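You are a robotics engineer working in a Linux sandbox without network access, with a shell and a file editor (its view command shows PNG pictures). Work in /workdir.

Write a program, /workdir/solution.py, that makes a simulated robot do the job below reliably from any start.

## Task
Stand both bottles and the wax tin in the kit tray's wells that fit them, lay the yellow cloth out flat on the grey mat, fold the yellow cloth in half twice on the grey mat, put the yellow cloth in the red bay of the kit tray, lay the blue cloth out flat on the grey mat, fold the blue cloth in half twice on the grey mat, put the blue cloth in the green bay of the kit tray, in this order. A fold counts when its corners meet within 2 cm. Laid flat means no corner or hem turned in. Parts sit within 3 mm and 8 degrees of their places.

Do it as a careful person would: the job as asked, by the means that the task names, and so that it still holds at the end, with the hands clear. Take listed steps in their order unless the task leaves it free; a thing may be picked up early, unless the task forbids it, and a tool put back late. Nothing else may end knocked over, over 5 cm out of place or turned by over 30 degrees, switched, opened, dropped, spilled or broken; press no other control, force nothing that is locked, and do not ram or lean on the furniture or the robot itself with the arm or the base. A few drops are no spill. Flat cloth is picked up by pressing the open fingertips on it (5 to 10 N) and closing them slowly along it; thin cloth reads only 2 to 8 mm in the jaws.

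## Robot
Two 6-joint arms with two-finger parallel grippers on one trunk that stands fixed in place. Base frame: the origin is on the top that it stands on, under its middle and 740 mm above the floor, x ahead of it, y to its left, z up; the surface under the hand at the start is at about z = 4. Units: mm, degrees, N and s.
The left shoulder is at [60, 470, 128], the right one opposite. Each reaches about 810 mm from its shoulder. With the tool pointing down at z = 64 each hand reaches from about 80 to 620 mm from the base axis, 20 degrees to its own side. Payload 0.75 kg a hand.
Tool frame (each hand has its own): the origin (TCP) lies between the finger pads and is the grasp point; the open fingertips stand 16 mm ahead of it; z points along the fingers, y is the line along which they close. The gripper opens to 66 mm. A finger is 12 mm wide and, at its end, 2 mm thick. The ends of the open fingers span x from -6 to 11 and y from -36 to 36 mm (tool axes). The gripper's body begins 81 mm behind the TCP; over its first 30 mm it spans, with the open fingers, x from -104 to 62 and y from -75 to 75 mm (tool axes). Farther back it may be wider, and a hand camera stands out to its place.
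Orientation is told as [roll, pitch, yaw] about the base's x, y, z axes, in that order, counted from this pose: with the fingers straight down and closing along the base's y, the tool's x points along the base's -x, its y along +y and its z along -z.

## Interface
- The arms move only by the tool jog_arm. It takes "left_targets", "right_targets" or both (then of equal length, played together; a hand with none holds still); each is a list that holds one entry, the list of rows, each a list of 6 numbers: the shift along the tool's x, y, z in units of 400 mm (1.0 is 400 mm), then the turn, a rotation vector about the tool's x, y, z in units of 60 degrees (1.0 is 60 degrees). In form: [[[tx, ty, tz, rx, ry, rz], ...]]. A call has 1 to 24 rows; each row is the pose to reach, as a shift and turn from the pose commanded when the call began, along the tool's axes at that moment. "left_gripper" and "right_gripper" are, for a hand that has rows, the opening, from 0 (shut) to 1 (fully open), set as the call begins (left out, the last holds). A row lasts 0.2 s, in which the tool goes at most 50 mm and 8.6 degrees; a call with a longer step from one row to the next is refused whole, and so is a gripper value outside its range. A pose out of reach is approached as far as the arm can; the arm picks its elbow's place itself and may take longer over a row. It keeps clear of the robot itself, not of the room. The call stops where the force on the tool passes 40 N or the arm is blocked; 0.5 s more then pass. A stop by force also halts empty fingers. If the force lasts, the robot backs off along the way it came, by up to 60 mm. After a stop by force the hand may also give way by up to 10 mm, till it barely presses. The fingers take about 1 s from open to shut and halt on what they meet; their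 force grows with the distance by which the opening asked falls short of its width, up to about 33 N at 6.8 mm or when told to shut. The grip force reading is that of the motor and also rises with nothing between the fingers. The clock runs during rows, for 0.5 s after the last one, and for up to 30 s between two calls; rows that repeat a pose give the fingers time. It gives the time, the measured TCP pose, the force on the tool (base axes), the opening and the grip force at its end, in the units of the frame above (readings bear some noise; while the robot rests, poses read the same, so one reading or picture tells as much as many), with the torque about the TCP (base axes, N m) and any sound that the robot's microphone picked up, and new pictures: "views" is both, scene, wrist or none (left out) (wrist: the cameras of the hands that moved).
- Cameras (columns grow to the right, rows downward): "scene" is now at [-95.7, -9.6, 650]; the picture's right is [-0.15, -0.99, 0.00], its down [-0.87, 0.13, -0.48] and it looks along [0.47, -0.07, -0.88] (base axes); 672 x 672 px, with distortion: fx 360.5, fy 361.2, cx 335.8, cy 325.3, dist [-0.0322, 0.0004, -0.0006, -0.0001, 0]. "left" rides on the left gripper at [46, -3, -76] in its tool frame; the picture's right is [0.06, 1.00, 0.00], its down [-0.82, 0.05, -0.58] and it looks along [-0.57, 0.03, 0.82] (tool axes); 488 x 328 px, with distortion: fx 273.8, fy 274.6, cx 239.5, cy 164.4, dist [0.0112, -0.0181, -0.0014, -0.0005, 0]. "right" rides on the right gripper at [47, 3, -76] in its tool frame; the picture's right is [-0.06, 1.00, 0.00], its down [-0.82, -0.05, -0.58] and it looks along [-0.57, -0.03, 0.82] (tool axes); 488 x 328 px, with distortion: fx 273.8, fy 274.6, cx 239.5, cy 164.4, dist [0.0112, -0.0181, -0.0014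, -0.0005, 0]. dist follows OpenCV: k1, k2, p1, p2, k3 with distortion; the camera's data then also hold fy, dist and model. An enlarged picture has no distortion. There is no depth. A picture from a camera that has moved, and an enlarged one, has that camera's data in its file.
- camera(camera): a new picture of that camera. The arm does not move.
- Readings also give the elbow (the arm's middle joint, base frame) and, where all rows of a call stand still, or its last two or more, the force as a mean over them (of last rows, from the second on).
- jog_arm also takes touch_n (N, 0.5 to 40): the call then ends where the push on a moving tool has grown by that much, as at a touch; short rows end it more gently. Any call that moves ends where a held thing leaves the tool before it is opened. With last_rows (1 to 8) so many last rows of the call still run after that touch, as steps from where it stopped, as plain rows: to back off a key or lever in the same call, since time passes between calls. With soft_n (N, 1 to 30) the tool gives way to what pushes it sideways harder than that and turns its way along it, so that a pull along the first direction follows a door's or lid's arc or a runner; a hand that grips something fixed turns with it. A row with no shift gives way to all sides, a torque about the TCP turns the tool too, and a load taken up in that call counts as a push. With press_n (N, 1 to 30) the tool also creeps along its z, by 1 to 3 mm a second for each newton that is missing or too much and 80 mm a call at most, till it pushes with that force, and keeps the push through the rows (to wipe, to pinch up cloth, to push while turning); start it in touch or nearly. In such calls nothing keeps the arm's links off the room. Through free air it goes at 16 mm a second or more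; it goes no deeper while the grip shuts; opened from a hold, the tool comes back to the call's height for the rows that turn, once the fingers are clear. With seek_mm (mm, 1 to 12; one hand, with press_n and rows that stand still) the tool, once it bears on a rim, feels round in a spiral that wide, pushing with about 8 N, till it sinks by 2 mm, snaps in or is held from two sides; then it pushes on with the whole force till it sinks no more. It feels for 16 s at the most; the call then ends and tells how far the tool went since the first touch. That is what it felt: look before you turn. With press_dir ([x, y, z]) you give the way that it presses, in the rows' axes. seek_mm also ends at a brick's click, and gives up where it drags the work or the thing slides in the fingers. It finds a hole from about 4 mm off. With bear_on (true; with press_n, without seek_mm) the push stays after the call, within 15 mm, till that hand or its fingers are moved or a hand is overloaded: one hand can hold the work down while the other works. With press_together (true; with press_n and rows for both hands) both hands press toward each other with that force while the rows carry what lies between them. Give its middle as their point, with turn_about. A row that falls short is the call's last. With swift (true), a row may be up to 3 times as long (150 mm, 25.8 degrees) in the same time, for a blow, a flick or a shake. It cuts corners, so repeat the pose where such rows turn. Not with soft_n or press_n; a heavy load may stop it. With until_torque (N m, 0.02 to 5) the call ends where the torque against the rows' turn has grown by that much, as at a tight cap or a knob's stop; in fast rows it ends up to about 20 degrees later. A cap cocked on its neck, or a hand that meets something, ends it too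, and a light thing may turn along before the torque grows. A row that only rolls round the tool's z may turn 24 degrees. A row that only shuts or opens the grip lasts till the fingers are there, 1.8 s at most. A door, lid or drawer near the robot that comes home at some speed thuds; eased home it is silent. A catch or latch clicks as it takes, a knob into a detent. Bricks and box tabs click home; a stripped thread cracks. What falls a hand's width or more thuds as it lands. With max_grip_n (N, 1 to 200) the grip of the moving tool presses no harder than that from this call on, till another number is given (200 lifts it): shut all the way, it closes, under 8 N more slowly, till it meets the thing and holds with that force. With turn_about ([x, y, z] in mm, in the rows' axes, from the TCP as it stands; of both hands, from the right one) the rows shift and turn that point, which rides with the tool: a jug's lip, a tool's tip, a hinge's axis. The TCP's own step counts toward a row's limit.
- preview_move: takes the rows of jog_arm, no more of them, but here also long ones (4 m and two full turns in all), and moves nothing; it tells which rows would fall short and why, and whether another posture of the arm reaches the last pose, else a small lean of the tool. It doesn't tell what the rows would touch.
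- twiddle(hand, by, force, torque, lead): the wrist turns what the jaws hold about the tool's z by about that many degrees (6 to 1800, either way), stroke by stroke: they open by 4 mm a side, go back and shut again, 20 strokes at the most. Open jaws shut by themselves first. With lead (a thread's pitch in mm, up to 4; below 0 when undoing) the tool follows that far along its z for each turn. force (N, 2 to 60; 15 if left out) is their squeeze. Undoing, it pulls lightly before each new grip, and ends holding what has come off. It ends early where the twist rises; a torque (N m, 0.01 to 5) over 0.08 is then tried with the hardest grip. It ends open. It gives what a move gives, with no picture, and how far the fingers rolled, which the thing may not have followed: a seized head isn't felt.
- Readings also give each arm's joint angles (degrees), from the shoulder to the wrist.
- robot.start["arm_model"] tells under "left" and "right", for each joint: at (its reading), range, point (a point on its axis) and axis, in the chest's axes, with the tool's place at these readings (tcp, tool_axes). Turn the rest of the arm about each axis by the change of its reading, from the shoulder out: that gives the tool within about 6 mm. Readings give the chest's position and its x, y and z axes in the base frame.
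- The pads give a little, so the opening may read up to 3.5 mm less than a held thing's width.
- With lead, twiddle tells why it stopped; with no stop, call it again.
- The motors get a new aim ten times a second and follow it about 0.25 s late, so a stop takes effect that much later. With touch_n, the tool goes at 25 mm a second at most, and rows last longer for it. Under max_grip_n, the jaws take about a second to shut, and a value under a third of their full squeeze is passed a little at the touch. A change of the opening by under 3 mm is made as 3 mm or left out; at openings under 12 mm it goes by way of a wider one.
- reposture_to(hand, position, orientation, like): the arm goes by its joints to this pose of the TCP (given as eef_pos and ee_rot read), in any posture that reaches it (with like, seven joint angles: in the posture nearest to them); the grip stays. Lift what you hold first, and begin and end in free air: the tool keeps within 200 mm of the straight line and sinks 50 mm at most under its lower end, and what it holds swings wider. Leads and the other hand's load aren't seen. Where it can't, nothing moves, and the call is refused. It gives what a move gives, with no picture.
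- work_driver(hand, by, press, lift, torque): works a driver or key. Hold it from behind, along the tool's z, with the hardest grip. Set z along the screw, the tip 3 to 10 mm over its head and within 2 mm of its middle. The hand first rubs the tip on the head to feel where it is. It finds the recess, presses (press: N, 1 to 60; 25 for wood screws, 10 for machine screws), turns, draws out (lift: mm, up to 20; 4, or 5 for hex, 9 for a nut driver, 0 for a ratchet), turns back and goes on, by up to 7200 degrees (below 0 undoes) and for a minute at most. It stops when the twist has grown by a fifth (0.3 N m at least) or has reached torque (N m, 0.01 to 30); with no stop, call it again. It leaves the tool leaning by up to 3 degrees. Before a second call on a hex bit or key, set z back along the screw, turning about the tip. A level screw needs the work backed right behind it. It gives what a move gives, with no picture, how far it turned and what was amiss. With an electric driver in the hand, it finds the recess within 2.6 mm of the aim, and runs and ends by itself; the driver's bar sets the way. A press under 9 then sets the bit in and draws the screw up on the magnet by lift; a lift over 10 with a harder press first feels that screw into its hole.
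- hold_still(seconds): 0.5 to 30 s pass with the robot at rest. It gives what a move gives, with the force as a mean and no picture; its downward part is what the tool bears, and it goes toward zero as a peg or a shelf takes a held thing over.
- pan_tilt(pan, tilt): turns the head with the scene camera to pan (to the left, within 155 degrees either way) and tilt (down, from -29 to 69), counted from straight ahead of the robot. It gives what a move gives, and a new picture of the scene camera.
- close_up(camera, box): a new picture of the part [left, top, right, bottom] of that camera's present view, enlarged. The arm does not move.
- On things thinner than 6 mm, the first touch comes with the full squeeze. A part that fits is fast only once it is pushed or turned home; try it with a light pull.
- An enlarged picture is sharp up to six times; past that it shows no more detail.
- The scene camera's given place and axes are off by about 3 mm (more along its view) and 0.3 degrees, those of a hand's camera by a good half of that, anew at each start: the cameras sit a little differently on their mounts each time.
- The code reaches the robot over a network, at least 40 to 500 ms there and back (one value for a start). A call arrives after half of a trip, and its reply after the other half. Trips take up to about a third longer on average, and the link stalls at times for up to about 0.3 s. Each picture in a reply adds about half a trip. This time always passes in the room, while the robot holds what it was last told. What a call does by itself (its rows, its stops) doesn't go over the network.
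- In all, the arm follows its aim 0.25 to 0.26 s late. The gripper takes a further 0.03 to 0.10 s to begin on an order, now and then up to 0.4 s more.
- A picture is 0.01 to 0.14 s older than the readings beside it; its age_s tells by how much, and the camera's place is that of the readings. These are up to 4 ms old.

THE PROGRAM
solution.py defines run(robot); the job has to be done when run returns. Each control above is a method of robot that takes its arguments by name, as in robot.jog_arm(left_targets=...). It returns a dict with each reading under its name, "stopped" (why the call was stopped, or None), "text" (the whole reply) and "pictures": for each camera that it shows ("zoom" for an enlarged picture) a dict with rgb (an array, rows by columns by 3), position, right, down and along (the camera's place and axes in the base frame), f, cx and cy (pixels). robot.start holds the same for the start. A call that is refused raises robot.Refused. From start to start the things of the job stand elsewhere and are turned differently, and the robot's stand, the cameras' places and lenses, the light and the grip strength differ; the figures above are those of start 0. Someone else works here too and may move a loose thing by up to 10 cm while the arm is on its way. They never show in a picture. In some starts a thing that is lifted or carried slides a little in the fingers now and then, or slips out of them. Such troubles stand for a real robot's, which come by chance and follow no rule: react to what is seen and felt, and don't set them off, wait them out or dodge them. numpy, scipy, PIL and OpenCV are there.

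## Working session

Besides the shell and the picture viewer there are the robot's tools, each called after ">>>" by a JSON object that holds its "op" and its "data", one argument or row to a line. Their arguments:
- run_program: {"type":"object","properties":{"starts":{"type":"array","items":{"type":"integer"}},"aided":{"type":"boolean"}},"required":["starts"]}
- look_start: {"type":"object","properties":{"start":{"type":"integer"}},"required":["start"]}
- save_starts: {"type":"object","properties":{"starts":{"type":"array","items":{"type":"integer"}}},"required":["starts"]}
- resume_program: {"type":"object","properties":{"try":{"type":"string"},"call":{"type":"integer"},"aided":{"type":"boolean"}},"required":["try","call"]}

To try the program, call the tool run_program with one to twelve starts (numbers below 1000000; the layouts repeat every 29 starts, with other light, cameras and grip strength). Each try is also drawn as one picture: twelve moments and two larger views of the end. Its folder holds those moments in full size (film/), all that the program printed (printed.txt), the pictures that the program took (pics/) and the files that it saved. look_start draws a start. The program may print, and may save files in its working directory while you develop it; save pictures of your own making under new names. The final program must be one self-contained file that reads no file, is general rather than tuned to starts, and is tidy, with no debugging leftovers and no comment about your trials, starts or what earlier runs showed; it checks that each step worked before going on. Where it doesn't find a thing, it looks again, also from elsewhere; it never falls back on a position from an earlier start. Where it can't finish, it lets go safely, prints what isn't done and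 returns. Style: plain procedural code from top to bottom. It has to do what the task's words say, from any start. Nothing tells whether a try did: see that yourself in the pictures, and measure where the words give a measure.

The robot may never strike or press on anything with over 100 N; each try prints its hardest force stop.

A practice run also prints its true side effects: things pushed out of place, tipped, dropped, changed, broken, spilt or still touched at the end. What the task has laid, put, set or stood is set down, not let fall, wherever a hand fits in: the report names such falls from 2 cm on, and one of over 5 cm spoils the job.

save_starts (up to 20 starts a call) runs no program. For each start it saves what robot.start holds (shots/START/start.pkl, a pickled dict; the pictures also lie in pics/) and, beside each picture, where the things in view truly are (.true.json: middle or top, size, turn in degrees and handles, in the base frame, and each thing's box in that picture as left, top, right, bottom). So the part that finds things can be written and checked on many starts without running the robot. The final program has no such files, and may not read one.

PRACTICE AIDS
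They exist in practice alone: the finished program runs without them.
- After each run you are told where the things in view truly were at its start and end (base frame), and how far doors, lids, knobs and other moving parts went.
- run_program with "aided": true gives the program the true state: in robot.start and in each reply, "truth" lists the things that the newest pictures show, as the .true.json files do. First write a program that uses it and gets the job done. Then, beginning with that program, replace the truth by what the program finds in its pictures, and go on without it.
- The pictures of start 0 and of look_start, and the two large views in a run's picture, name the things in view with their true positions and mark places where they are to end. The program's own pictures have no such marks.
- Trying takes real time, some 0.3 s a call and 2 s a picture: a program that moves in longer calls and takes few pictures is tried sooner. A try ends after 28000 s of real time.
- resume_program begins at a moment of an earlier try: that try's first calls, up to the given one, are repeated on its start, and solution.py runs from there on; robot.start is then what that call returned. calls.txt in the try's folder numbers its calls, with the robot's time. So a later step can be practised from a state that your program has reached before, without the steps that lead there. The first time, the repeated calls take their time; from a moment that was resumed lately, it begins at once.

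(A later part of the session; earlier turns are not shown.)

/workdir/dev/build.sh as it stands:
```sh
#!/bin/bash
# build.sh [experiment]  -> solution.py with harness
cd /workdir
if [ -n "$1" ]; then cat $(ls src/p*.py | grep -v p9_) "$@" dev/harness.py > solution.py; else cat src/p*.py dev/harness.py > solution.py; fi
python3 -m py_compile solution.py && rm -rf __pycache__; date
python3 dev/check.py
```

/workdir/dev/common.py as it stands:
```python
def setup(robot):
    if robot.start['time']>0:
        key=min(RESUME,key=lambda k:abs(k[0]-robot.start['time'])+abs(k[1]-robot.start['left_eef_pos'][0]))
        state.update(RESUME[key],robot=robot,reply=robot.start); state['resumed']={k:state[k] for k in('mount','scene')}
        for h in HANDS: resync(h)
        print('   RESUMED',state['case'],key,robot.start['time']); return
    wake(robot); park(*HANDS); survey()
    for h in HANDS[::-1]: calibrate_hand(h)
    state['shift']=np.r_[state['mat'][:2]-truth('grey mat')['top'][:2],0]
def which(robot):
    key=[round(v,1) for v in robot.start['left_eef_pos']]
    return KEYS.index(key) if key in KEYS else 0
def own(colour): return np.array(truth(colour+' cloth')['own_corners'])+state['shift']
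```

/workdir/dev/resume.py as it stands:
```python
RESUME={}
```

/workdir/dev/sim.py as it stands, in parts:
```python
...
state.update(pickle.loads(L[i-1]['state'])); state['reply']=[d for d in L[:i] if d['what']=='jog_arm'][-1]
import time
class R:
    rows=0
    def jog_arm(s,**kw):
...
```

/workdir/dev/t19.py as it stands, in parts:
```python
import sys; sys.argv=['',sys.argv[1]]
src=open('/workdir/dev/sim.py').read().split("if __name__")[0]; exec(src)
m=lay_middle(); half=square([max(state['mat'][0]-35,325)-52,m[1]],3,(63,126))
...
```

```bash
cd /workdir; cat src/p1_base.py; cat src/p5_hold.py
```

```text
"""Stock the care kit: stand the bottles and the tin in their wells, then spread, fold and stow both cloths.

Lengths are in mm and angles in degrees. A hand's pose is [x, y, z, yaw, lean x, lean y]: the place of the
TCP, the heading that its camera faces, and the way that the fingers lean from straight down.
"""
import cv2
import numpy as np
from scipy.ndimage import gaussian_filter1d, minimum_filter1d
from scipy.optimize import least_squares
from scipy.spatial.transform import Rotation

HANDS = ("left", "right")
SIDE = {"left": 1.0, "right": -1.0}
FINGERS_DOWN = np.diag([-1.0, 1.0, -1.0])
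REAL_JOINTS = [0, 1, 3, 4, 5, 6]
FULL_GAP = 66.0
TIP = 16.0

state = {}


class GiveUp(Exception):
    """A step cannot be finished."""


class Setback(Exception):
    """A move with cloth went wrong: let go, look again and go on from what is seen."""


# ---------------------------------------------------------------- geometry

def wrap(angle, period=360.0):
    return (angle + period / 2) % period - period / 2


def unit(vector):
    return np.asarray(vector, float) / max(np.linalg.norm(vector), 1e-9)


def heading(vector):
    return np.degrees(np.arctan2(vector[1], vector[0]))


def toward(angle):
    return np.array([np.cos(np.radians(angle)), np.sin(np.radians(angle))])


def distance(a, b):
    return np.linalg.norm(np.asarray(a, float)[:2] - np.asarray(b, float)[:2])


def turn_y(angle):
    c, s = toward(angle)
    return np.array([[c, 0, s], [0, 1, 0], [-s, 0, c]])


def turn_z(angle):
    c, s = toward(angle)
    return np.array([[c, -s, 0], [s, c, 0], [0, 0, 1]])


def turn_by(vector):
    return cv2.Rodrigues(np.radians(np.asarray(vector, float)))[0]


def pose(place, z, yaw=0.0, lean=(0.0, 0.0)):
    return np.array([place[0], place[1], z, yaw, lean[0], lean[1]], float)


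def shifted(p, by):
    return p + np.r_[by, np.zeros(6 - len(by))]


def at_height(p, z):
    return np.r_[p[:2], z, p[3:]]


def axes_of(p):
    return turn_by([p[5], -p[4], 0]) @ turn_z(p[3]) @ FINGERS_DOWN


# ---------------------------------------------------------------- kinematics

def arm_from_model(start, hand):
    """Link lengths of an arm. Its errors (joint zeros, seat, camera mount) are found by calibrate_hand."""
    model = start["arm_model"][hand]
    points = np.array(model["point"])
    upper = points[3] - points[1]
    return {"shoulder": points[1] + start["chest position"],
            "upper": np.linalg.norm(upper),
            "crook": heading([upper[2], upper[:2] @ toward(-SIDE[hand] * model["at"][0])]) - model["at"][1],
            "fore": np.linalg.norm(points[5] - points[3]),
            "hand": np.linalg.norm(np.array(model["tcp"]) - points[5]),
            "range": np.array(model["range"])[REAL_JOINTS],
            "errors": np.zeros(17)}


def forward(hand, q):
    """Place and axes of the tool that the joint angles q stand for."""
    arm, s = state["arm"][hand], -SIDE[hand]
    waist = turn_z(s * q[0])
    fore = waist @ turn_y(q[1] + q[2])
    axes = fore @ turn_z(s * q[3]) @ turn_y(q[4]) @ turn_z(s * q[5])
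    elbow = arm["shoulder"] + arm["upper"] * (waist @ turn_y(q[1] + arm["crook"]))[:, 2]
    return elbow + arm["fore"] * fore[:, 2] + arm["hand"] * axes[:, 2], axes


def inverse(hand, place, axes):
    """Joint angles (elbow up) for a tool pose, and by how much the wrist is within the arm's reach."""
    arm, s = state["arm"][hand], -SIDE[hand]
    wrist = place - arm["hand"] * axes[:, 2] - arm["shoulder"]
    a, b, far = arm["upper"], arm["fore"], np.linalg.norm(wrist)
    slope = np.degrees(np.arccos(wrist[2] / far))
    upper = slope - np.degrees(np.arccos(np.clip((a * a + far * far - b * b) / (2 * a * far), -1, 1)))
    fore = slope + np.degrees(np.arccos(np.clip((b * b + far * far - a * a) / (2 * b * far), -1, 1)))
    rest = (turn_z(heading(wrist)) @ turn_y(fore)).T @ axes
    q = [s * heading(wrist), upper - arm["crook"], fore - upper + arm["crook"], s * heading(rest[:, 2]),
         np.degrees(np.arccos(np.clip(rest[2, 2], -1, 1))), s * heading([-rest[2, 0], rest[2, 1]])]
    return np.array(q), a + b - far


def true_tool(hand, q, errors=None):
    """Where the tool truly is when the joints read q."""
    arm = state["arm"][hand]
    errors = arm["errors"] if errors is None else errors
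    place, axes = forward(hand, q + errors[:6])
    seat = turn_by([errors[9], errors[10], 0])
    return arm["shoulder"] + errors[6:9] + seat @ (place - arm["shoulder"]), seat @ axes


def joints_for(hand, p):
    """The joint readings at which the tool truly has the pose p, and the reach that is left."""
    arm = state["arm"][hand]
    errors = arm["errors"]
    seat = turn_by([errors[9], errors[10], 0])
    place = arm["shoulder"] + seat.T @ (p[:3] - arm["shoulder"] - errors[6:9])
    q, spare = inverse(hand, place, seat.T @ axes_of(p))
    return q - errors[:6], spare


def reachable(hand, p, spare=10.0):
    q, left_over = joints_for(hand, p)
    limits = state["arm"][hand]["range"]
    return bool(left_over > spare and q[4] > 18 and abs(q[3]) < 95
                and np.all(q > limits[:, 0] + 4) and np.all(q < limits[:, 1] - 4))


def outward(hand, place):
    """Heading from the hand's shoulder to a place."""
    return heading(np.asarray(place)[:2] - state["arm"][hand]["shoulder"][:2])


def read_tool(hand):
    reply = state["reply"]
    axes = Rotation.from_euler("xyz", reply[hand + "_ee_rot"], degrees=True).as_matrix() @ FINGERS_DOWN
    return np.array(reply[hand + "_eef_pos"], float), axes


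def read_joints(hand):
    return inverse(hand, *read_tool(hand))[0]


def pose_at(hand, q):
    """The hand's true pose at the joint readings q."""
    place, axes = true_tool(hand, q)
    lean = unit(axes[:2, 2]) * np.degrees(np.arccos(np.clip(-axes[2, 2], -1, 1)))
    upright = turn_by([-lean[1], lean[0], 0]) @ axes
    return facing(hand, np.r_[place, heading(-upright[:, 0]), lean])


def facing(hand, p):
    """The same pose, with its yaw counted the way round that the wrist can turn."""
    out = outward(hand, p)
    return np.r_[p[:3], out + wrap(p[3] - out), p[4:]]


def where(hand):
    return pose_at(hand, read_joints(hand))


def gap(hand):
    return state["reply"][hand + "_finger_gap"]


# ---------------------------------------------------------------- motion

def resync(hand):
    """Count the next rows from where the hand has got to."""
    state["command"][hand] = read_tool(hand)
    state["aim"][hand] = where(hand)


def turn_vector(turn):
    return Rotation.from_matrix(turn).as_rotvec(degrees=True)


def rows_for(paths):
    """The place and axes to command for each pose of the paths, with rows put in where a step is too long."""
    rows = [{hand: state["command"][hand] for hand in paths}]
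    for poses in zip(*paths.values()):
        last, steps = rows[-1], {}
        for hand, p in zip(paths, poses):
            place, axes = forward(hand, joints_for(hand, p)[0])
            steps[hand] = place - last[hand][0], turn_vector(axes @ last[hand][1].T)
        parts = 1 + int(max(max(np.linalg.norm(shift) / 48, np.linalg.norm(turn) / 8.3) for shift, turn in steps.values()))
        rows += [{hand: (last[hand][0] + share * shift, turn_by(share * turn) @ last[hand][1]) for hand, (shift, turn) in steps.items()}
                 for share in np.arange(1, parts + 1) / parts]
    return rows[1:]


def follow(paths, gaps=None, **options):
    """Play one pose a row for each hand in paths. Returns why the robot stopped early, or None."""
    views = options.pop("views", None)
    rows = rows_for(paths)
    for first in range(0, len(rows), 24):
        order, batch = dict(options), rows[first:first + 24]
        for hand in paths:
            place, axes = state["command"][hand]
            order[hand + "_targets"] = [[np.r_[axes.T @ (row[hand][0] - place) / 400, turn_vector(axes.T @ row[hand][1]) / 60]
                                         .round(6).tolist() for row in batch]]
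            if gaps and hand in gaps:
                order[hand + "_gripper"] = float(np.clip(gaps[hand] / FULL_GAP, 0, 1))
            if "press_n" in options and len(paths) == 1:
                order.setdefault("press_dir", (-axes_of(state["aim"][hand])[2]).round(4).tolist())
        if views and first + 24 >= len(rows):
            order["views"] = views
        state["reply"] = state["robot"].jog_arm(**order)
        stopped = state["reply"]["stopped"] or ("out of reach" if "hand out of reach" in state["reply"]["text"] else None)
        for hand, path in paths.items():
            state["command"][hand], state["aim"][hand] = batch[-1][hand], np.array(path[-1], float)
            if stopped or "press_n" in options:
                resync(hand)
        if stopped:
            return stopped
    return None


def turn_between(a, b):
    return np.degrees(np.arccos(np.clip((np.trace(axes_of(a).T @ axes_of(b)) - 1) / 2, -1, 1)))


def rows_between(a, b, pace):
    """How many rows the way from one pose to another needs, as a fraction."""
    turn = max(turn_between(a, b), np.hypot(b[3] - a[3], np.linalg.norm(b[4:] - a[4:])))
    return max(np.linalg.norm(b[:3] - a[:3]) / pace, turn / 6.5, 0.01)


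def move(routes, pace=40.0, rest=0, gaps=None, **options):
    """Take each hand along straight lines through its poses, pace mm a row; the hands keep in step."""
    routes = {hand: np.vstack([state["aim"][hand], route]) for hand, route in routes.items()}
    paths = {hand: [] for hand in routes}
    for leg in range(len(next(iter(routes.values()))) - 1):
        rows = int(np.ceil(max(rows_between(route[leg], route[leg + 1], pace) for route in routes.values())))
        for hand, route in routes.items():
            paths[hand] += list(np.linspace(route[leg], route[leg + 1], rows + 1)[1:])
    return follow({hand: path + path[-1:] * rest for hand, path in paths.items()}, gaps, **options)


def stay(hands, rows, gaps=None, **options):
    return follow({hand: [state["aim"][hand]] * rows for hand in hands}, gaps, **options)


def swing_path(hand, goal, rows):
    """Poses from the hand's aim to a goal, joint by joint and never lower than the ends."""
    first, last = joints_for(hand, state["aim"][hand])[0], joints_for(hand, goal)[0]
    roll = state["reply"][hand + "_joint angles"][6]
    first[5] = np.clip(roll + wrap(first[5] - roll), -172, 172)
    path = np.array([pose_at(hand, q) for q in np.linspace(first, last, rows + 1)])
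    path[:, 2] = np.maximum(path[:, 2], np.linspace(path[0, 2], path[-1, 2], rows + 1))
    path[0] = state["aim"][hand]
    return path


def swing_paths(goals):
    """Paths on which the hands swing to their goals, one waiting for the other if need be, and whether they keep clear."""
    for rows in (1, 2, 3, 4, 6, 8, 10, 12, 14, 16, 18, 21, 24, 28, 32, 40, 48, 64):
        paths = {hand: swing_path(hand, goal, rows) for hand, goal in goals.items()}
        if all(np.linalg.norm(b[:3] - a[:3]) < 42 and turn_between(a, b) < 6.5 for path in paths.values() for a, b in zip(path, path[1:])):
            break
    if len(goals) == 1:
        return paths, True
    needed = min(25, clearance(goals) - 4, clearance(state["aim"]) - 4)
    for lag in (0, 4, -4, 8, -8, 16, -16):
        steps = np.clip(np.arange(rows + abs(lag) + 1)[:, None] - [max(lag, 0), max(-lag, 0)], 0, rows)
        if all(clearance({"left": paths["left"][a], "right": paths["right"][b]}) > needed for a, b in steps[1::2]):
            return {hand: paths[hand][steps[:, k]] for k, hand in enumerate(HANDS)}, True
    return paths, False


def travel(goals, gaps=None, **options):
    """Swing the hands to their goals through free air, by way of their own sides where they would meet."""
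    paths, clear = swing_paths(goals)
    if not clear:
        aside = {hand: path[len(path) // 2] + [0, 110 * SIDE[hand], 40, 0, 0, 0] for hand, path in paths.items()}
        follow({hand: list(path[1:]) for hand, path in swing_paths(aside)[0].items()}, gaps)
        paths = swing_paths(goals)[0]
    return follow({hand: list(path[1:]) for hand, path in paths.items()}, gaps, **options)


def rest_pose(hand):
    place = state["arm"][hand]["shoulder"][:2] + [180, -30 * SIDE[hand]]
    return pose(place, 270, outward(hand, place))


def park(*hands):
    """Bring the hands out of the scene camera's way."""
    away = [hand for hand in hands if np.abs(state["aim"][hand] - rest_pose(hand)).max() > 5]
    if away and travel({hand: rest_pose(hand) for hand in away}):
        for hand in 2 * sorted(away, key=lambda hand: -SIDE[hand] * where(hand)[1]):
            move({hand: shifted(state["aim"][hand], [0, 0, np.clip(200 - where(hand)[2], 1, 60)])})
            travel({hand: rest_pose(hand)})


def wake(robot):
    start = robot.start
    state.clear()
    state.update(robot=robot, reply=start, command={}, aim={}, arm={hand: arm_from_model(start, hand) for hand in HANDS})
    state["mount"] = {hand: hand_view(hand, start["pictures"][hand])["mount"] for hand in HANDS}
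    for hand in HANDS:
        resync(hand)


def settle(goals, within=1.5, tries=2):
    """Correct the hands until their readings agree with the goals."""
    for _ in range(tries):
        off = {hand: goal for hand, goal in goals.items() if np.linalg.norm((goal - where(hand))[:3]) > within}
        if not off:
            return
        for hand in off:
            resync(hand)
        move(off)


# ---------------------------------------------------------------- holding cloth

HAND_BOXES = np.array([[[-20, -36, -45], [15, 36, 16]], [[-35, -62, -81], [30, 62, -45]], [[25, -24, -81], [66, 24, -58]],
                       [[-45, -75, -135], [68, 75, -81]], [[-122, -28, -150], [-45, 28, -81]],
                       [[-50, -50, -240], [50, 50, -135]]], float)
HAND_POINTS = np.vstack([np.stack(np.meshgrid(*np.linspace(*box, 4).T), -1).reshape(-1, 3) for box in HAND_BOXES])
OPTION = {}


def clearance(poses):
    """Room between the two grippers."""
    room = []
    for a, b in ((poses["left"], poses["right"]), (poses["right"], poses["left"])):
        points = ((HAND_POINTS @ axes_of(a).T + a[:3] - b[:3]) @ axes_of(b))[:, None]
        outside = np.maximum(np.maximum(HAND_BOXES[:, 0] - points, points - HAND_BOXES[:, 1]), 0)
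        room.append(np.linalg.norm(outside, axis=2).min())
    return min(room)


def surface(place):
    """Height of the top under a place: the mat or the table."""
    mat = state["mat"]
    local = turn_z(-mat[2])[:2, :2] @ (np.asarray(place)[:2] - mat[:2])
    return MAT_TOP if np.abs(local).max() < MAT_SIZE / 2 else 0.0


def tip_pose(point, yaw, lean=(0.0, 0.0)):
    """The pose whose fingertips are at point."""
    p = pose(point, point[2], yaw, lean)
    return shifted(p, -TIP * axes_of(p)[:, 2])


def tip_of(p):
    return p[:3] + TIP * axes_of(p)[:, 2]


def holding_pose(hand, point, yaw, tilt=(0.0, 0.0), least=(0.0, 0.0)):
    """Fingertips at point and leaning by least and by what the reach leaves of tilt, or away from the shoulder."""
    out = outward(hand, point)
    ways = [(lean, share) for lean in range(0, 76, 3) for share in (1, 0.85, 0.7, 0.5, 0.25, 0)[:6 if np.any(tilt) else 1]]
    for lean, share in sorted(ways, key=lambda way: way[0] - 30 * way[1]):
        p = tip_pose(point, np.clip(yaw, out - 150, out + 150), lean * toward(out) + share * np.array(tilt) + least)
        if reachable(hand, p, 14) and (HAND_POINTS[64:] @ axes_of(p)[2]).min() + p[2] > 14:
            return p
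    raise Setback("out of reach")


def holding_poses(points, yaws, tilts=None, least=0):
    """Poses for both hands, leaning apart by least, or as far as they need."""
    middle = np.mean(list(points.values()), 0)
    for apart in range(least, 45, 4):
        poses = {hand: holding_pose(hand, point, yaws[hand], tilts[hand] if tilts else (0, 0), apart * unit((middle - point)[:2]))
                 for hand, point in points.items()}
        if clearance(poses) > 16:
            return poses
    raise Setback("no room for both hands")


def pinch_pose(hand, place, yaw, least=0):
    """Both fingertips level on the top at place, or None if that is out of reach."""
    out = outward(hand, place)
    yaw = out + wrap(yaw - out)
    way = toward(yaw) * np.sign(toward(yaw) @ toward(out))
    for lean in range(least, 41, 4):
        slant = np.sin(np.radians(lean))
        p = tip_pose(np.r_[place[:2] + 12 * slant * way, surface(place) + 6 * slant], yaw, lean * way)
        if reachable(hand, p, 14) and reachable(hand, shifted(p, [0, 0, 70]), 4):
            return p
    return None


def press(hands, rows, gaps=None, force=5, **options):
    stay(hands, rows, gaps, press_n=force, **options)


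def descend(poses, heights, **options):
    """Come down over the poses by way of these heights, making up for the joints' lag on each leg."""
    for height in heights:
        for hand in poses:
            resync(hand)
        move({hand: shifted(p, [0, 0, height]) for hand, p in poses.items()}, pace=max(8, height * 1.5), **(options if height == heights[-1] else {}))


def jaw_line(p, inward):
    """The level direction along which the jaws close, counted the way that inward points."""
    line = unit(axes_of(p)[:2, 1])
    return line * np.sign(line @ inward)


def holds(hands):
    return all(gap(hand) > 0.55 for hand in hands)


def touch_down(poses, heights, force):
    """Come down on the poses until the fingertips press with that force. An arm is the stiffer the nearer its hand is."""
    descend(poses, heights)
    for hand in poses:
        resync(hand)
    move({hand: shifted(p, [0, 0, -distance(p, state["arm"][hand]["shoulder"]) ** 2 / 55000]) for hand, p in poses.items()}, pace=7)
    for rows in (3, 2):
        press(poses, rows, force=force)


def braced(hand, p):
    """The pose from which a hand yields to p as it presses: it slips and tips away from its shoulder."""
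    back = -0.45 * (distance(p, state["arm"][hand]["shoulder"]) / 520) ** 5 * toward(outward(hand, p))
    return shifted(p, np.r_[3.5 * back, 0, 0, back])


def wait_for_jaws(hands):
    """Wait until the closing fingers have come to rest."""
    for _ in range(5):
        before = [gap(hand) for hand in hands]
        stay(hands, 1, dict.fromkeys(hands, 0))
        if np.abs(np.subtract(before, [gap(hand) for hand in hands])).max() < 0.35:
            return


def pinch(poses, widths, inwards, force=7, sweep=1.0, bites=(0, 4, 10), least=0.55, most=FULL_GAP):
    """Press the open fingertips on the cloth; the inner one pins it while the outer one sweeps its edge up.

    A hand whose jaws end wider than most, or narrower than least, tries the next of the bites. Returns each hand's bite.
    """
    inwards = {hand: jaw_line(p, inwards[hand]) for hand, p in poses.items()}
    deeper, tilts, empty = dict.fromkeys(poses, 0), dict.fromkeys(poses, 1.2 * sweep), list(poses)
    travel(raised(poses, 70), widths)
    for again, more in enumerate(bites):
        more = min(more, FULL_GAP - max(widths.values()))
        wider = {hand: widths[hand] + more for hand in empty}
        if again:
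            rise(empty, 14)
            stay(empty, 2, wider)
        touch_down({hand: shifted(braced(hand, poses[hand]), np.r_[sweep * more / 2 * inwards[hand], 0, 0, tilts[hand] * inwards[hand]])
                    for hand in empty}, (32, 14), force)
        before = {hand: where(hand) for hand in empty}
        follow({hand: [shifted(before[hand], np.r_[sweep * (wider[hand] / 2 + 3) * inwards[hand], -2] * share) for share in (0.7, 1, 1)]
                for hand in empty}, dict.fromkeys(empty, 0), press_n=force)
        wait_for_jaws(empty)
        print("   PINCH", more, [(hand[0], gap(hand), round((where(hand) - before[hand])[:2] @ inwards[hand]), "at %.1f z %.1f tilt %.1f" % ((before[hand] - poses[hand])[:2] @ inwards[hand], tip_of(before[hand])[2], np.degrees(axes_of(before[hand])[2, 1] * np.sign(axes_of(before[hand])[:2, 1] @ inwards[hand])))) for hand in empty])
        deeper.update(dict.fromkeys(empty, more))
        empty = [hand for hand in empty if not least <= gap(hand) <= most]
        if not empty:
            return deeper
        for hand in (hand for hand in empty if gap(hand) < least):
            tilts[hand] += (1.2 if again else 2) * (1 if holds([hand]) else np.sign((where(hand) - before[hand])[:2] @ inwards[hand]))
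    raise Setback("the cloth was not caught")


def carry(*steps, **options):
    """Move the hands that hold cloth through steps, each of which holds a pose for each hand."""
    stopped = move({hand: [step[hand] for step in steps] for hand in steps[0]}, **options)
    if stopped or not all(gap(hand) > 0.15 for hand in steps[0]):
        raise Setback(stopped or "the cloth slipped out")


def raised(poses, by):
    return {hand: shifted(p, [0, 0, by]) for hand, p in poses.items()}


def rise(hands, by=80, gaps=None):
    move({hand: shifted(state["aim"][hand], [0, 0, by]) for hand in hands}, pace=20, gaps=gaps)


def let_go():
    """Lower what the hands still hold, open them and draw them up."""
    for hand in HANDS:
        resync(hand)
    for hand in HANDS:
        point, p = tip_of(where(hand)), where(hand)
        if holds([hand]) and gap(hand) < 14 and point[2] > 45:
            move({hand: shifted(p, [0, 0, 40 - point[2]])}, pace=25)
    stay(HANDS, 3, dict.fromkeys(HANDS, 30))
    move({hand: at_height(state["aim"][hand], max(state["aim"][hand][2], 140)) for hand in HANDS}, pace=25)


def glide(poses, by):
    """Shift the hands from the poses at a steady height. A soft joint that turns back lets the hand sag at first."""
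    for share, sag in ((1 / 3, 5.5), (2 / 3, 2), (1, 0)):
        for hand in poses:
            resync(hand)
        move({hand: shifted(p, np.r_[share * by[hand], sag * np.clip(0.2 - unit(by[hand]) @ toward(outward(hand, p)), 0, 1)])
              for hand, p in poses.items()}, pace=8)


def set_down(poses, inwards, stroke, width=13):
    """Bring the held edges down to their poses, open the jaws to width and slide them off outwards."""
    descend(poses, (8, 0))
    stay(poses, 2, dict.fromkeys(poses, width))
    glide(poses, {hand: -(stroke + 8) * jaw_line(p, inwards[hand]) for hand, p in poses.items()})
    rise(poses, 30)
    rise(poses, 50, dict.fromkeys(poses, 44))


def flat_pinch(hand, place, line):
    """The handiest pose with both fingertips on the top at place and the jaws along line."""
    ways = [p for p in (pinch_pose(hand, place, heading(line) + turn) for turn in (90, -90)) if p is not None]
    if not ways:
        raise Setback("out of reach")
    return min(ways, key=lambda p: abs(p[3] - outward(hand, place)))


def iron(tip, hand, start):
    """Stroke a corner flat from so far inside it, just over the cloth, while the other hand holds the cloth down."""
    other, inward = HANDS[hand == "left"], tip["inward"]
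    stroking, holding = flat_pinch(hand, tip["place"] + start * inward, inward), flat_pinch(other, tip["place"] + 280 * inward, inward)
    if travel(raised({hand: stroking, other: holding}, 45), dict.fromkeys(HANDS, 0)):
        raise Setback("the way was blocked")
    touch_down({other: holding}, (20,), 3)
    press([other], 3, force=12, bear_on=True)
    stroking = raised({hand: stroking}, OPTION["iron"])
    descend(stroking, (20, 7, 0))
    z = where(hand)[2] - stroking[hand][2]
    glide(stroking, {hand: -(start - 3) * inward})
    print("   STROKE", round(z, 1), round(where(hand)[2] - stroking[hand][2], 1), round((tip_of(where(hand))[:2] - tip["place"]) @ inward))
    press([hand], 4, force=3)
    resync(other)
    rise(HANDS, 70)


def slide(shape, by):
    """Press a closed fingertip of each hand on the flat cloth and draw it along."""
    ahead = shape["corners"].mean(0) + [85 * by[0] / np.abs(by).sum(), 0]
    places = {hand: ahead + [0, 100 * SIDE[hand]] for hand in HANDS}
    poses = {hand: flat_pinch(hand, places[hand], [0, 1]) for hand in HANDS}
    travel(raised(poses, 60), dict.fromkeys(poses, 0))
    touch_down(poses, (20,), 3)
    move({hand: shifted(state["aim"][hand], by + 4 * unit(by)) for hand in poses}, pace=8, press_n=3)
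    rise(poses, 60)


def pull_taut():
    """Draw the hands apart until the cloth between them is taut. Returns how far apart the fingertips then are."""
    for hand in ("left", "right", "left"):
        before = where(hand)
        apart = axes_of(state["aim"][hand]).T @ [0, SIDE[hand], 0]
        stay([hand], 14, press_n=2, press_dir=apart.round(4).tolist())
        if distance(before, where(hand)) < 25:
            break
    return distance(*[tip_of(where(hand)) for hand in HANDS])
```

```bash
cd /workdir; cat src/p7_fold.py; cat dev/e22.py
```

```text
# ---------------------------------------------------------------- folding and stowing a cloth

def span_along(shape, place, way):
    """How far the cloth reaches from place along way, backward and forward."""
    offset = shape["outline"] - place
    along = offset[np.abs(cross(way, offset)) < 6] @ way
    if not len(along):
        raise Setback("the cloth is not where it was")
    return np.array([np.median(along[along < along.min() + 10]), np.median(along[along > along.max() - 10])])


def edge_at(shape, place, inward):
    """Where the line through place along inward enters the cloth."""
    return place + inward * span_along(shape, place, inward)[0]


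def fold_flat(shape):
    """Lift the flat cloth by its middle line, so that its halves hang together, and draw it down with the fold away from the robot."""
    near_left, near_right, far_right, far_left = shape["corners"]
    back = unit(near_left + near_right - far_left - far_right)
    middles = {"left": (near_left + far_left) / 2, "right": (near_right + far_right) / 2}
    inwards = {hand: unit(middles[other] - middles[hand]) for hand, other in zip(HANDS, HANDS[::-1])}
    places = {hand: edge_at(shape, middles[hand], inwards[hand]) + 14 * inwards[hand] for hand in HANDS}
    grips = {hand: pinch_pose(hand, places[hand], heading(-inwards[hand])) for hand in HANDS}
    if any(p is None for p in grips.values()):
        raise Setback("out of reach")
    pinch(grips, dict.fromkeys(HANDS, OPTION["pleat"]), dict.fromkeys(HANDS, back), 10, 0, (0,))
    middle, half, turn = np.mean(list(places.values()), 0), distance(*places.values()) / 2, wrap(180 - heading(back))

    def held(centre, z, share=1.0, tilt=0.0):
        return holding_poses({hand: np.r_[centre + SIDE[hand] * half * toward(90 - (1 - share) * turn), MAT_TOP + z] for hand in HANDS},
                             {hand: p[3] + share * turn for hand, p in grips.items()}, dict.fromkeys(HANDS, np.array([-tilt, 0])))

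    back, hang = np.array([-1, 0]), 125 - OPTION["pleat"] / 2
    end = np.array([max(state["mat"][0] - 148, 215) + hang, max(state["mat"][1] - 20, -70)])
    start = end + (hang + 70) * back
    carry(held(middle, 70, 0), pace=15)
    for hand in HANDS:
        resync(hand)
    carry(held(middle, hang + 45, 0), held(start + 8 * back, hang + 45), pace=15, rest=2)
    for hand in HANDS:
        resync(hand)
    downs = held(end, 9, 1, 25)
    carry(held(start, hang + 16), held(end + (hang + 8) * back, hang - 16), held(end + 0.64 * hang * back, 0.6 * hang, 1, 8),
          held(end + 32 * back, 34, 1, 18), raised(downs, 12), pace=15)
    set_down(downs, dict.fromkeys(HANDS, back), 20)


def scoop(edge, inward, tilt, least, most, depth):
    """Take all layers of an edge with the right hand. Returns the hand's pose, and the place of the cloth that it pins."""
    p = flat_pinch("right", edge + inward * (depth - 8) / 2, inward)
    deeper = pinch({"right": shifted(p, np.r_[0, 0, 0, 0, (tilt - 1.2) * inward])}, {"right": depth + 8}, {"right": inward}, 10, 1, (0, 6, 12), least, most)["right"]
    return p, edge + (depth + deeper) * inward


def hold_down(place):
    """Press the left hand's closed fingers on the cloth, leaning clear of the right hand."""
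    p = tip_pose(np.r_[place, MAT_TOP + 3], 45, 36 * toward(-105))
    if travel({"left": shifted(p, [0, 70, 70])}, {"left": 0}):
        raise Setback("the way was blocked")
    touch_down({"left": p}, (40, 16), 3)
    press(["left"], 3, force=9, bear_on=True)
    print("   HOLDDOWN", p[4:].round(), (tip_of(where("left")) - tip_of(p)).round(1))


def fold_again(shape):
    """Lay the left end of the folded cloth on its right end, hold the fold down and stroke the top hem flat."""
    near_left, near_right, far_right, far_left = shape["corners"]
    start, end = near_left + OPTION["from"] * unit(far_left - near_left), near_right + OPTION["from"] * unit(far_right - near_right)
    way, across = unit(end - start), unit(far_right - near_right)
    start, end = edge_at(shape, start, way), edge_at(shape, end, -way)
    p, held = scoop(start, way, OPTION["tilt"], 1.85, 7, 34)
    depth = distance(start, held)
    goal = end - (depth - OPTION["over"]) * way

    def leaning(place, z, share=1.0):
        return {"right": holding_pose("right", np.r_[place, MAT_TOP + z], p[3], -28 * share * way, (1 - share) * p[4:])}

    down = leaning(goal, 11)
    corner = end - OPTION["from"] * across
    carry(*[leaning(held + (1 - np.cos(np.pi * share)) / 2 * (goal - held), 6 + 0.44 * distance(held, goal) * np.sin(np.pi * share),
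                    np.clip(2 * share - 0.5, 0, 1)) for share in (0.12, 0.25, 0.37, 0.5, 0.63, 0.75)], raised(down, 22), pace=15)
    descend(down, (8, 0))
    watch("down", down)
    hold_down((start + end) / 2 + 20 * way + (98 - OPTION["from"]) * across)
    stay(down, 3, {"right": 20})
    glide(down, {"right": (depth + 6) * way})
    watch("off", down)
    for first, last in OPTION["lanes"]:
        first, last = corner + first * across - 50 * way, corner + last * across - 4 * way
        stroke = leaning(first, OPTION["height"])
        rise(down, 32)
        move({"right": shifted(stroke["right"], [0, 0, 32])}, gaps={"right": 0})
        descend(stroke, (8, 0))
        z = where("right")[2] - stroke["right"][2]
        glide(stroke, {"right": last - first})
        print("   STROKE", round(z, 1), round(where("right")[2] - stroke["right"][2], 1), (tip_of(where("right"))[:2] - last).round())
        press(["right"], 4, force=3)
        rise(down, 14)
        watch("lane", down)
    resync("left")
    rise(HANDS, 70)


def stow(shape, felt):
    """Lift the folded cloth by its last fold and draw it into its bay over the far rim, which sweeps its layers straight."""
    near_left, near_right, far_right, far_left = shape["corners"]
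    way, across = unit(near_right + far_right - near_left - far_left), unit(far_left + far_right - near_left - near_right)
    aside = OPTION["aside"]
    line = shape["corners"].mean(0) - aside * across
    fold, tail = edge_at(shape, line, way), edge_at(shape, line, -way)
    p, held = scoop(fold, way, 5, 1.85, 5, OPTION["bite"])
    hang, ahead = distance(held, tail), toward(state["tray"][2])
    drop, turn = np.hypot(hang, 62 - aside), wrap(heading(ahead) - heading(way))
    middle = placed(np.add(BAYS[felt], [0, -aside]), state["tray"])
    rim, end = middle + (BAY_SIZE[0] / 2 + 4) * ahead, middle + (distance(fold, tail) / 2 + 2 - hang) * ahead

    def hanging(place, z, share=1.0, tilt=25):
        return {"right": holding_pose("right", np.r_[place, z], p[3] + share * turn, tilt * toward(heading(way) + share * turn))}

    carry(*[hanging(tail - (hang + 3) * toward(angle)[0] * way, MAT_TOP + 4 + hang * toward(angle)[1], 0, angle / 3.6) for angle in (18, 40, 60)],
          hanging(tail - 25 * way, drop + 40, 0), pace=12)
    resync("right")
    carry(hanging((tail + rim) / 2, drop + 42, 0.5), hanging(rim + 32 * ahead, drop + 42), pace=18)
    resync("right")
    carry(hanging(rim + 26 * ahead, drop + 14), pace=12, rest=1)
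    note("hang", state["colour"])
    down = hanging(end, TRAY_FLOOR + 12)
    carry(hanging(rim - 12 * ahead, drop + 4), hanging(rim - 0.55 * hang * ahead, 0.7 * drop), hanging(end + 24 * ahead, 40), raised(down, 14), pace=12)
    set_down(down, {"right": ahead}, distance(fold, held) - 12, 24)
    return end + (hang - 10) * ahead + (52 - aside) * toward(heading(ahead) - 90)


def pat(place):
    """Press the tips of the open corner down on one another."""
    poses = {"right": facing("right", tip_pose(np.r_[place, TRAY_FLOOR + 6], state["tray"][2] + 90, 24 * toward(state["tray"][2] - 80)))}
    travel(raised(poses, 60), {"right": 0})
    touch_down(poses, (30, 12), 3)
    rise(poses, 70)


def see_stowed(colour, felt):
    """The shape of a cloth in or over its bay, or None."""
    park(*HANDS)
    locate_tray()
    bay = np.r_[placed(BAYS[felt], state["tray"]), state["tray"][2]]
    region = square_of(bay, np.array(BAY_SIZE) + 50, TRAY_TOP)
    shape = cloth_shape(scene_zoom(region), colour, TRAY_FLOOR + 6, region)
    return shape and squared_up(shape)


def take_back(shape, size):
    """Take a cloth out of its bay by a pleat, and trail it across the mat."""
    line = toward(state["tray"][2] + 90)
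    p = shifted(flat_pinch("right", shape["middle"], line), [0, 0, TRAY_FLOOR + 4])
    pinch({"right": p}, {"right": 44}, {"right": line}, 4, 0)
    trail("right", p, line, 20, size)
LIMIT=840
_report=report
def report(colour,shape):
    _report(colour,shape)
    if state['reply']['time']>LIMIT and state.get('phase')=='spread': raise GiveUp('time')
def note(tag,colour):
    if tag=='hang': scene_zoom(np.array([[*(tip_of(where('right'))[:2]+[a,b]),z] for a in (-100,100) for b in (-100,100) for z in (0,150)]))
    c=own(colour)[state['order']]; d=lambda i,j,n=3:round(float(np.linalg.norm((c[i]-c[j])[:n])))
    far=[max(d(i,j,n) for i in range(4) for j in range(i)) for n in (2,3)]
    print('   OWN',tag,c.round().astype(int).tolist(),'t=%d'%state['reply']['time'],{'flat':'','one':[d(0,3,2),d(1,2,2)]}.get(tag,far))
    return max(d(0,3,2),d(1,2,2)) if tag=='one' else far[0]
def watch(tag,down):
    scene_zoom(np.array([[*(tip_of(down['right'])[:2]+[a,b]),z] for a in (-75,85) for b in (-50,110) for z in (0,30)]))
    c=own(state['colour'])[state['order']]
    print('   WATCH',tag,gap('right'),'off',(tip_of(where('right'))-tip_of(down['right'])).round(1),'lean',down['right'][4:].round(),c.round().astype(int).tolist())
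def attempt(colour,felt,doubled):
    state['phase']='spread'; shape=spread(colour,doubled); state['phase']='fold'
    c=own(colour); state['order']=[int(np.argmin([distance(p,q) for p in c])) for q in shape['corners']]; note('flat',colour)
    print('   FOLD1'); fold_flat(shape)
    shape=see_cloth(colour,3)
    if note('one',colour)>45: raise Setback('bad fold')
    print('   FOLD2'); fold_again(shape)
    shape=see_cloth(colour,5)
    if note('two',colour)>70: raise Setback('bad fold')
    print('   STOW'); locate_tray(); corner=stow(shape,felt); shape=see_stowed(colour,felt); note('bay',colour); print('   PAT',corner.round()); pat(corner); see_stowed(colour,felt); note('pat',colour)
    print('   INBAY',felt,(np.array(truth(colour+' cloth')['corners'])[:,:2]+state['shift'][:2]-placed(BAYS[felt],state['tray'])).round().astype(int).tolist())
    return shape
def options(k,n):
    return {'iron':5.5,'way':'R','pleat':36,'tilt':(3.5,5)[(k//4+n)%2],'from':(58,48)[(k//2+n)%2],'over':-6,'lanes':(((14,12),(46,8)),((14,12),))[(k//3+n)%2],'height':6,
            'bite':(36,46,54)[(k+n)%3],'aside':(0,20)[(k//3+n)%2]}
def run(robot):
    setup(robot); k=which(robot); n=0; shape=None
    for colour,felt,back in (('yellow',RED,0),('blue',GREEN,0),('blue',GREEN,1)):
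        state['colour']=colour; doubled=False
        while True:
            if state['reply']['time']>LIMIT-170: return
            OPTION.update(options(k,n)); n+=1
            print('   CASE',k,colour,' '.join(f'{a}={b}'.replace(' ','') for a,b in OPTION.items()))
            try:
                if back and shape: print('   TAKEBACK'); back=0; take_back(shape,253.)
                locate_tray(); shape=attempt(colour,felt,doubled); break
            except (Setback,robot.Refused) as e:
                print('   SETBACK',e); let_go(); doubled=True
            except GiveUp as e:
                print('   GIVEUP',e); let_go(); return
```

```bash
cd /workdir; python3 - <<'E'
import re
s=open('dev/sim.py').read()
s=s.replace("import time\n","import time\nBOT=[((110,-89),19,116),((0,-89),14.5,91),((-110,-89),30,42)]\n",1)
open('dev/sim.py','w').write(s)
E
dev/build.sh dev/keys.py dev/resume.py dev/common.py dev/log1.py dev/e22.py; for k in 8 10 5; do python3 dev/sim.py $k; done
```

```text
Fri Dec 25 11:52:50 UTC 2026
undefined: set()
[(array([  5., -33., 112.,   3., 101.,  -3.]), [5.5, -33.4, 0.0, 111.8, 3.3, 100.9, -3.1]), (array([  8., -32., 113.,   3., 100.,  -2.]), [8.0, -32.5, 0.0, 113.1, 3.1, 99.9, -1.9])]
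[394.11 -12.27  -0.02]
fold1 clear 59 bottles 140 rows 114 cpu 0.7 [] 
   down [ 307. -126.   29.    2.   -1.   28.]
   left [347. -42.  14.  45.  -9. -35.]
fold2 clear 22 bottles 117 rows 161 cpu 0.7 [] 
stow clear 339 bottles 32 rows 136 cpu 0.5 [] 
stow clear 339 bottles 20 rows 137 cpu 0.4 [] 
   down [ 297. -126.   29.    2.   -1.   28.]
   left [347. -42.  14.  45.  -9. -35.]
fold2 clear 31 bottles 118 rows 137 cpu 0.6 [] 
stow clear 339 bottles 32 rows 133 cpu 0.5 [] 
stow clear 339 bottles 20 rows 137 cpu 0.4 [] 
   down [ 297. -126.   29.    2.   -1.   28.]
   left [347. -42.  14.  45.  -9. -35.]
fold2 clear 22 bottles 118 rows 159 cpu 0.7 [] 
stow clear 339 bottles 32 rows 133 cpu 0.4 [] 
stow clear 339 bottles 20 rows 135 cpu 0.4 [] 
[(array([  8., -33., 112.,   1.,  99.,  -4.]), [7.9, -33.3, 0.0, 112.2, 1.3, 99.3, -3.9]), (array([ 10., -32., 113.,  -1., 100.,  -1.]), [9.6, -32.3, 0.0, 112.7, -1.3, 99.6, -1.3])]
[341.11 -59.08  -0.09]
fold1 clear 51 bottles 147 rows 115 cpu 0.6 [] 
   down [ 276. -164.   29.    2.   -1.   28.]
   left [316. -80.  13.  45.  -9. -35.]
fold2 clear 22 bottles 125 rows 157 cpu 0.6 [] 
stow clear 376 bottles 32 rows 132 cpu 0.4 [] 
stow clear 376 bottles 20 rows 136 cpu 0.4 [] 
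   down [ 266. -164.   29.    2.   -1.   28.]
   left [316. -80.  13.  45.  -9. -35.]
fold2 clear 31 bottles 125 rows 133 cpu 0.6 [] 
stow clear 376 bottles 32 rows 131 cpu 0.4 [] 
stow clear 376 bottles 20 rows 138 cpu 0.4 [] 
   down [ 266. -164.   29.    2.   -1.   28.]
   left [316. -80.  13.  45.  -9. -35.]
fold2 clear 22 bottles 125 rows 156 cpu 0.4 [] 
stow clear 376 bottles 32 rows 131 cpu 0.3 [] 
stow clear 376 bottles 20 rows 136 cpu 0.3 [] 
[(array([  4., -33., 112.,   6., 100.,  -4.]), [3.9, -32.8, 0.0, 112.0, 6.0, 99.5, -4.3]), (array([  8., -31., 112.,   2., 100.,  -4.]), [7.8, -30.8, 0.0, 111.7, 2.4, 99.9, -3.8])]
[389.19 -10.23  -0.13]
fold1 clear 57 bottles 140 rows 114 cpu 0.6 [] 
   down [ 302. -124.   29.    2.   -1.   28.]
   left [342. -40.  14.  45.  -9. -35.]
fold2 clear 22 bottles 117 rows 162 cpu 0.7 [] 
stow clear 337 bottles 32 rows 134 cpu 0.4 [] 
stow clear 337 bottles 20 rows 138 cpu 0.4 [] 
   down [ 292. -124.   29.    2.   -1.   28.]
   left [342. -40.  14.  45.  -9. -35.]
fold2 clear 31 bottles 118 rows 137 cpu 0.6 [] 
stow clear 337 bottles 32 rows 132 cpu 0.4 [] 
stow clear 337 bottles 20 rows 137 cpu 0.4 [] 
   down [ 292. -124.   29.    2.   -1.   28.]
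   left [342. -40.  14.  45.  -9. -35.]
fold2 clear 22 bottles 118 rows 160 cpu 0.7 [] 
stow clear 337 bottles 32 rows 131 cpu 0.4 [] 
stow clear 337 bottles 20 rows 136 cpu 0.4 [] 
```

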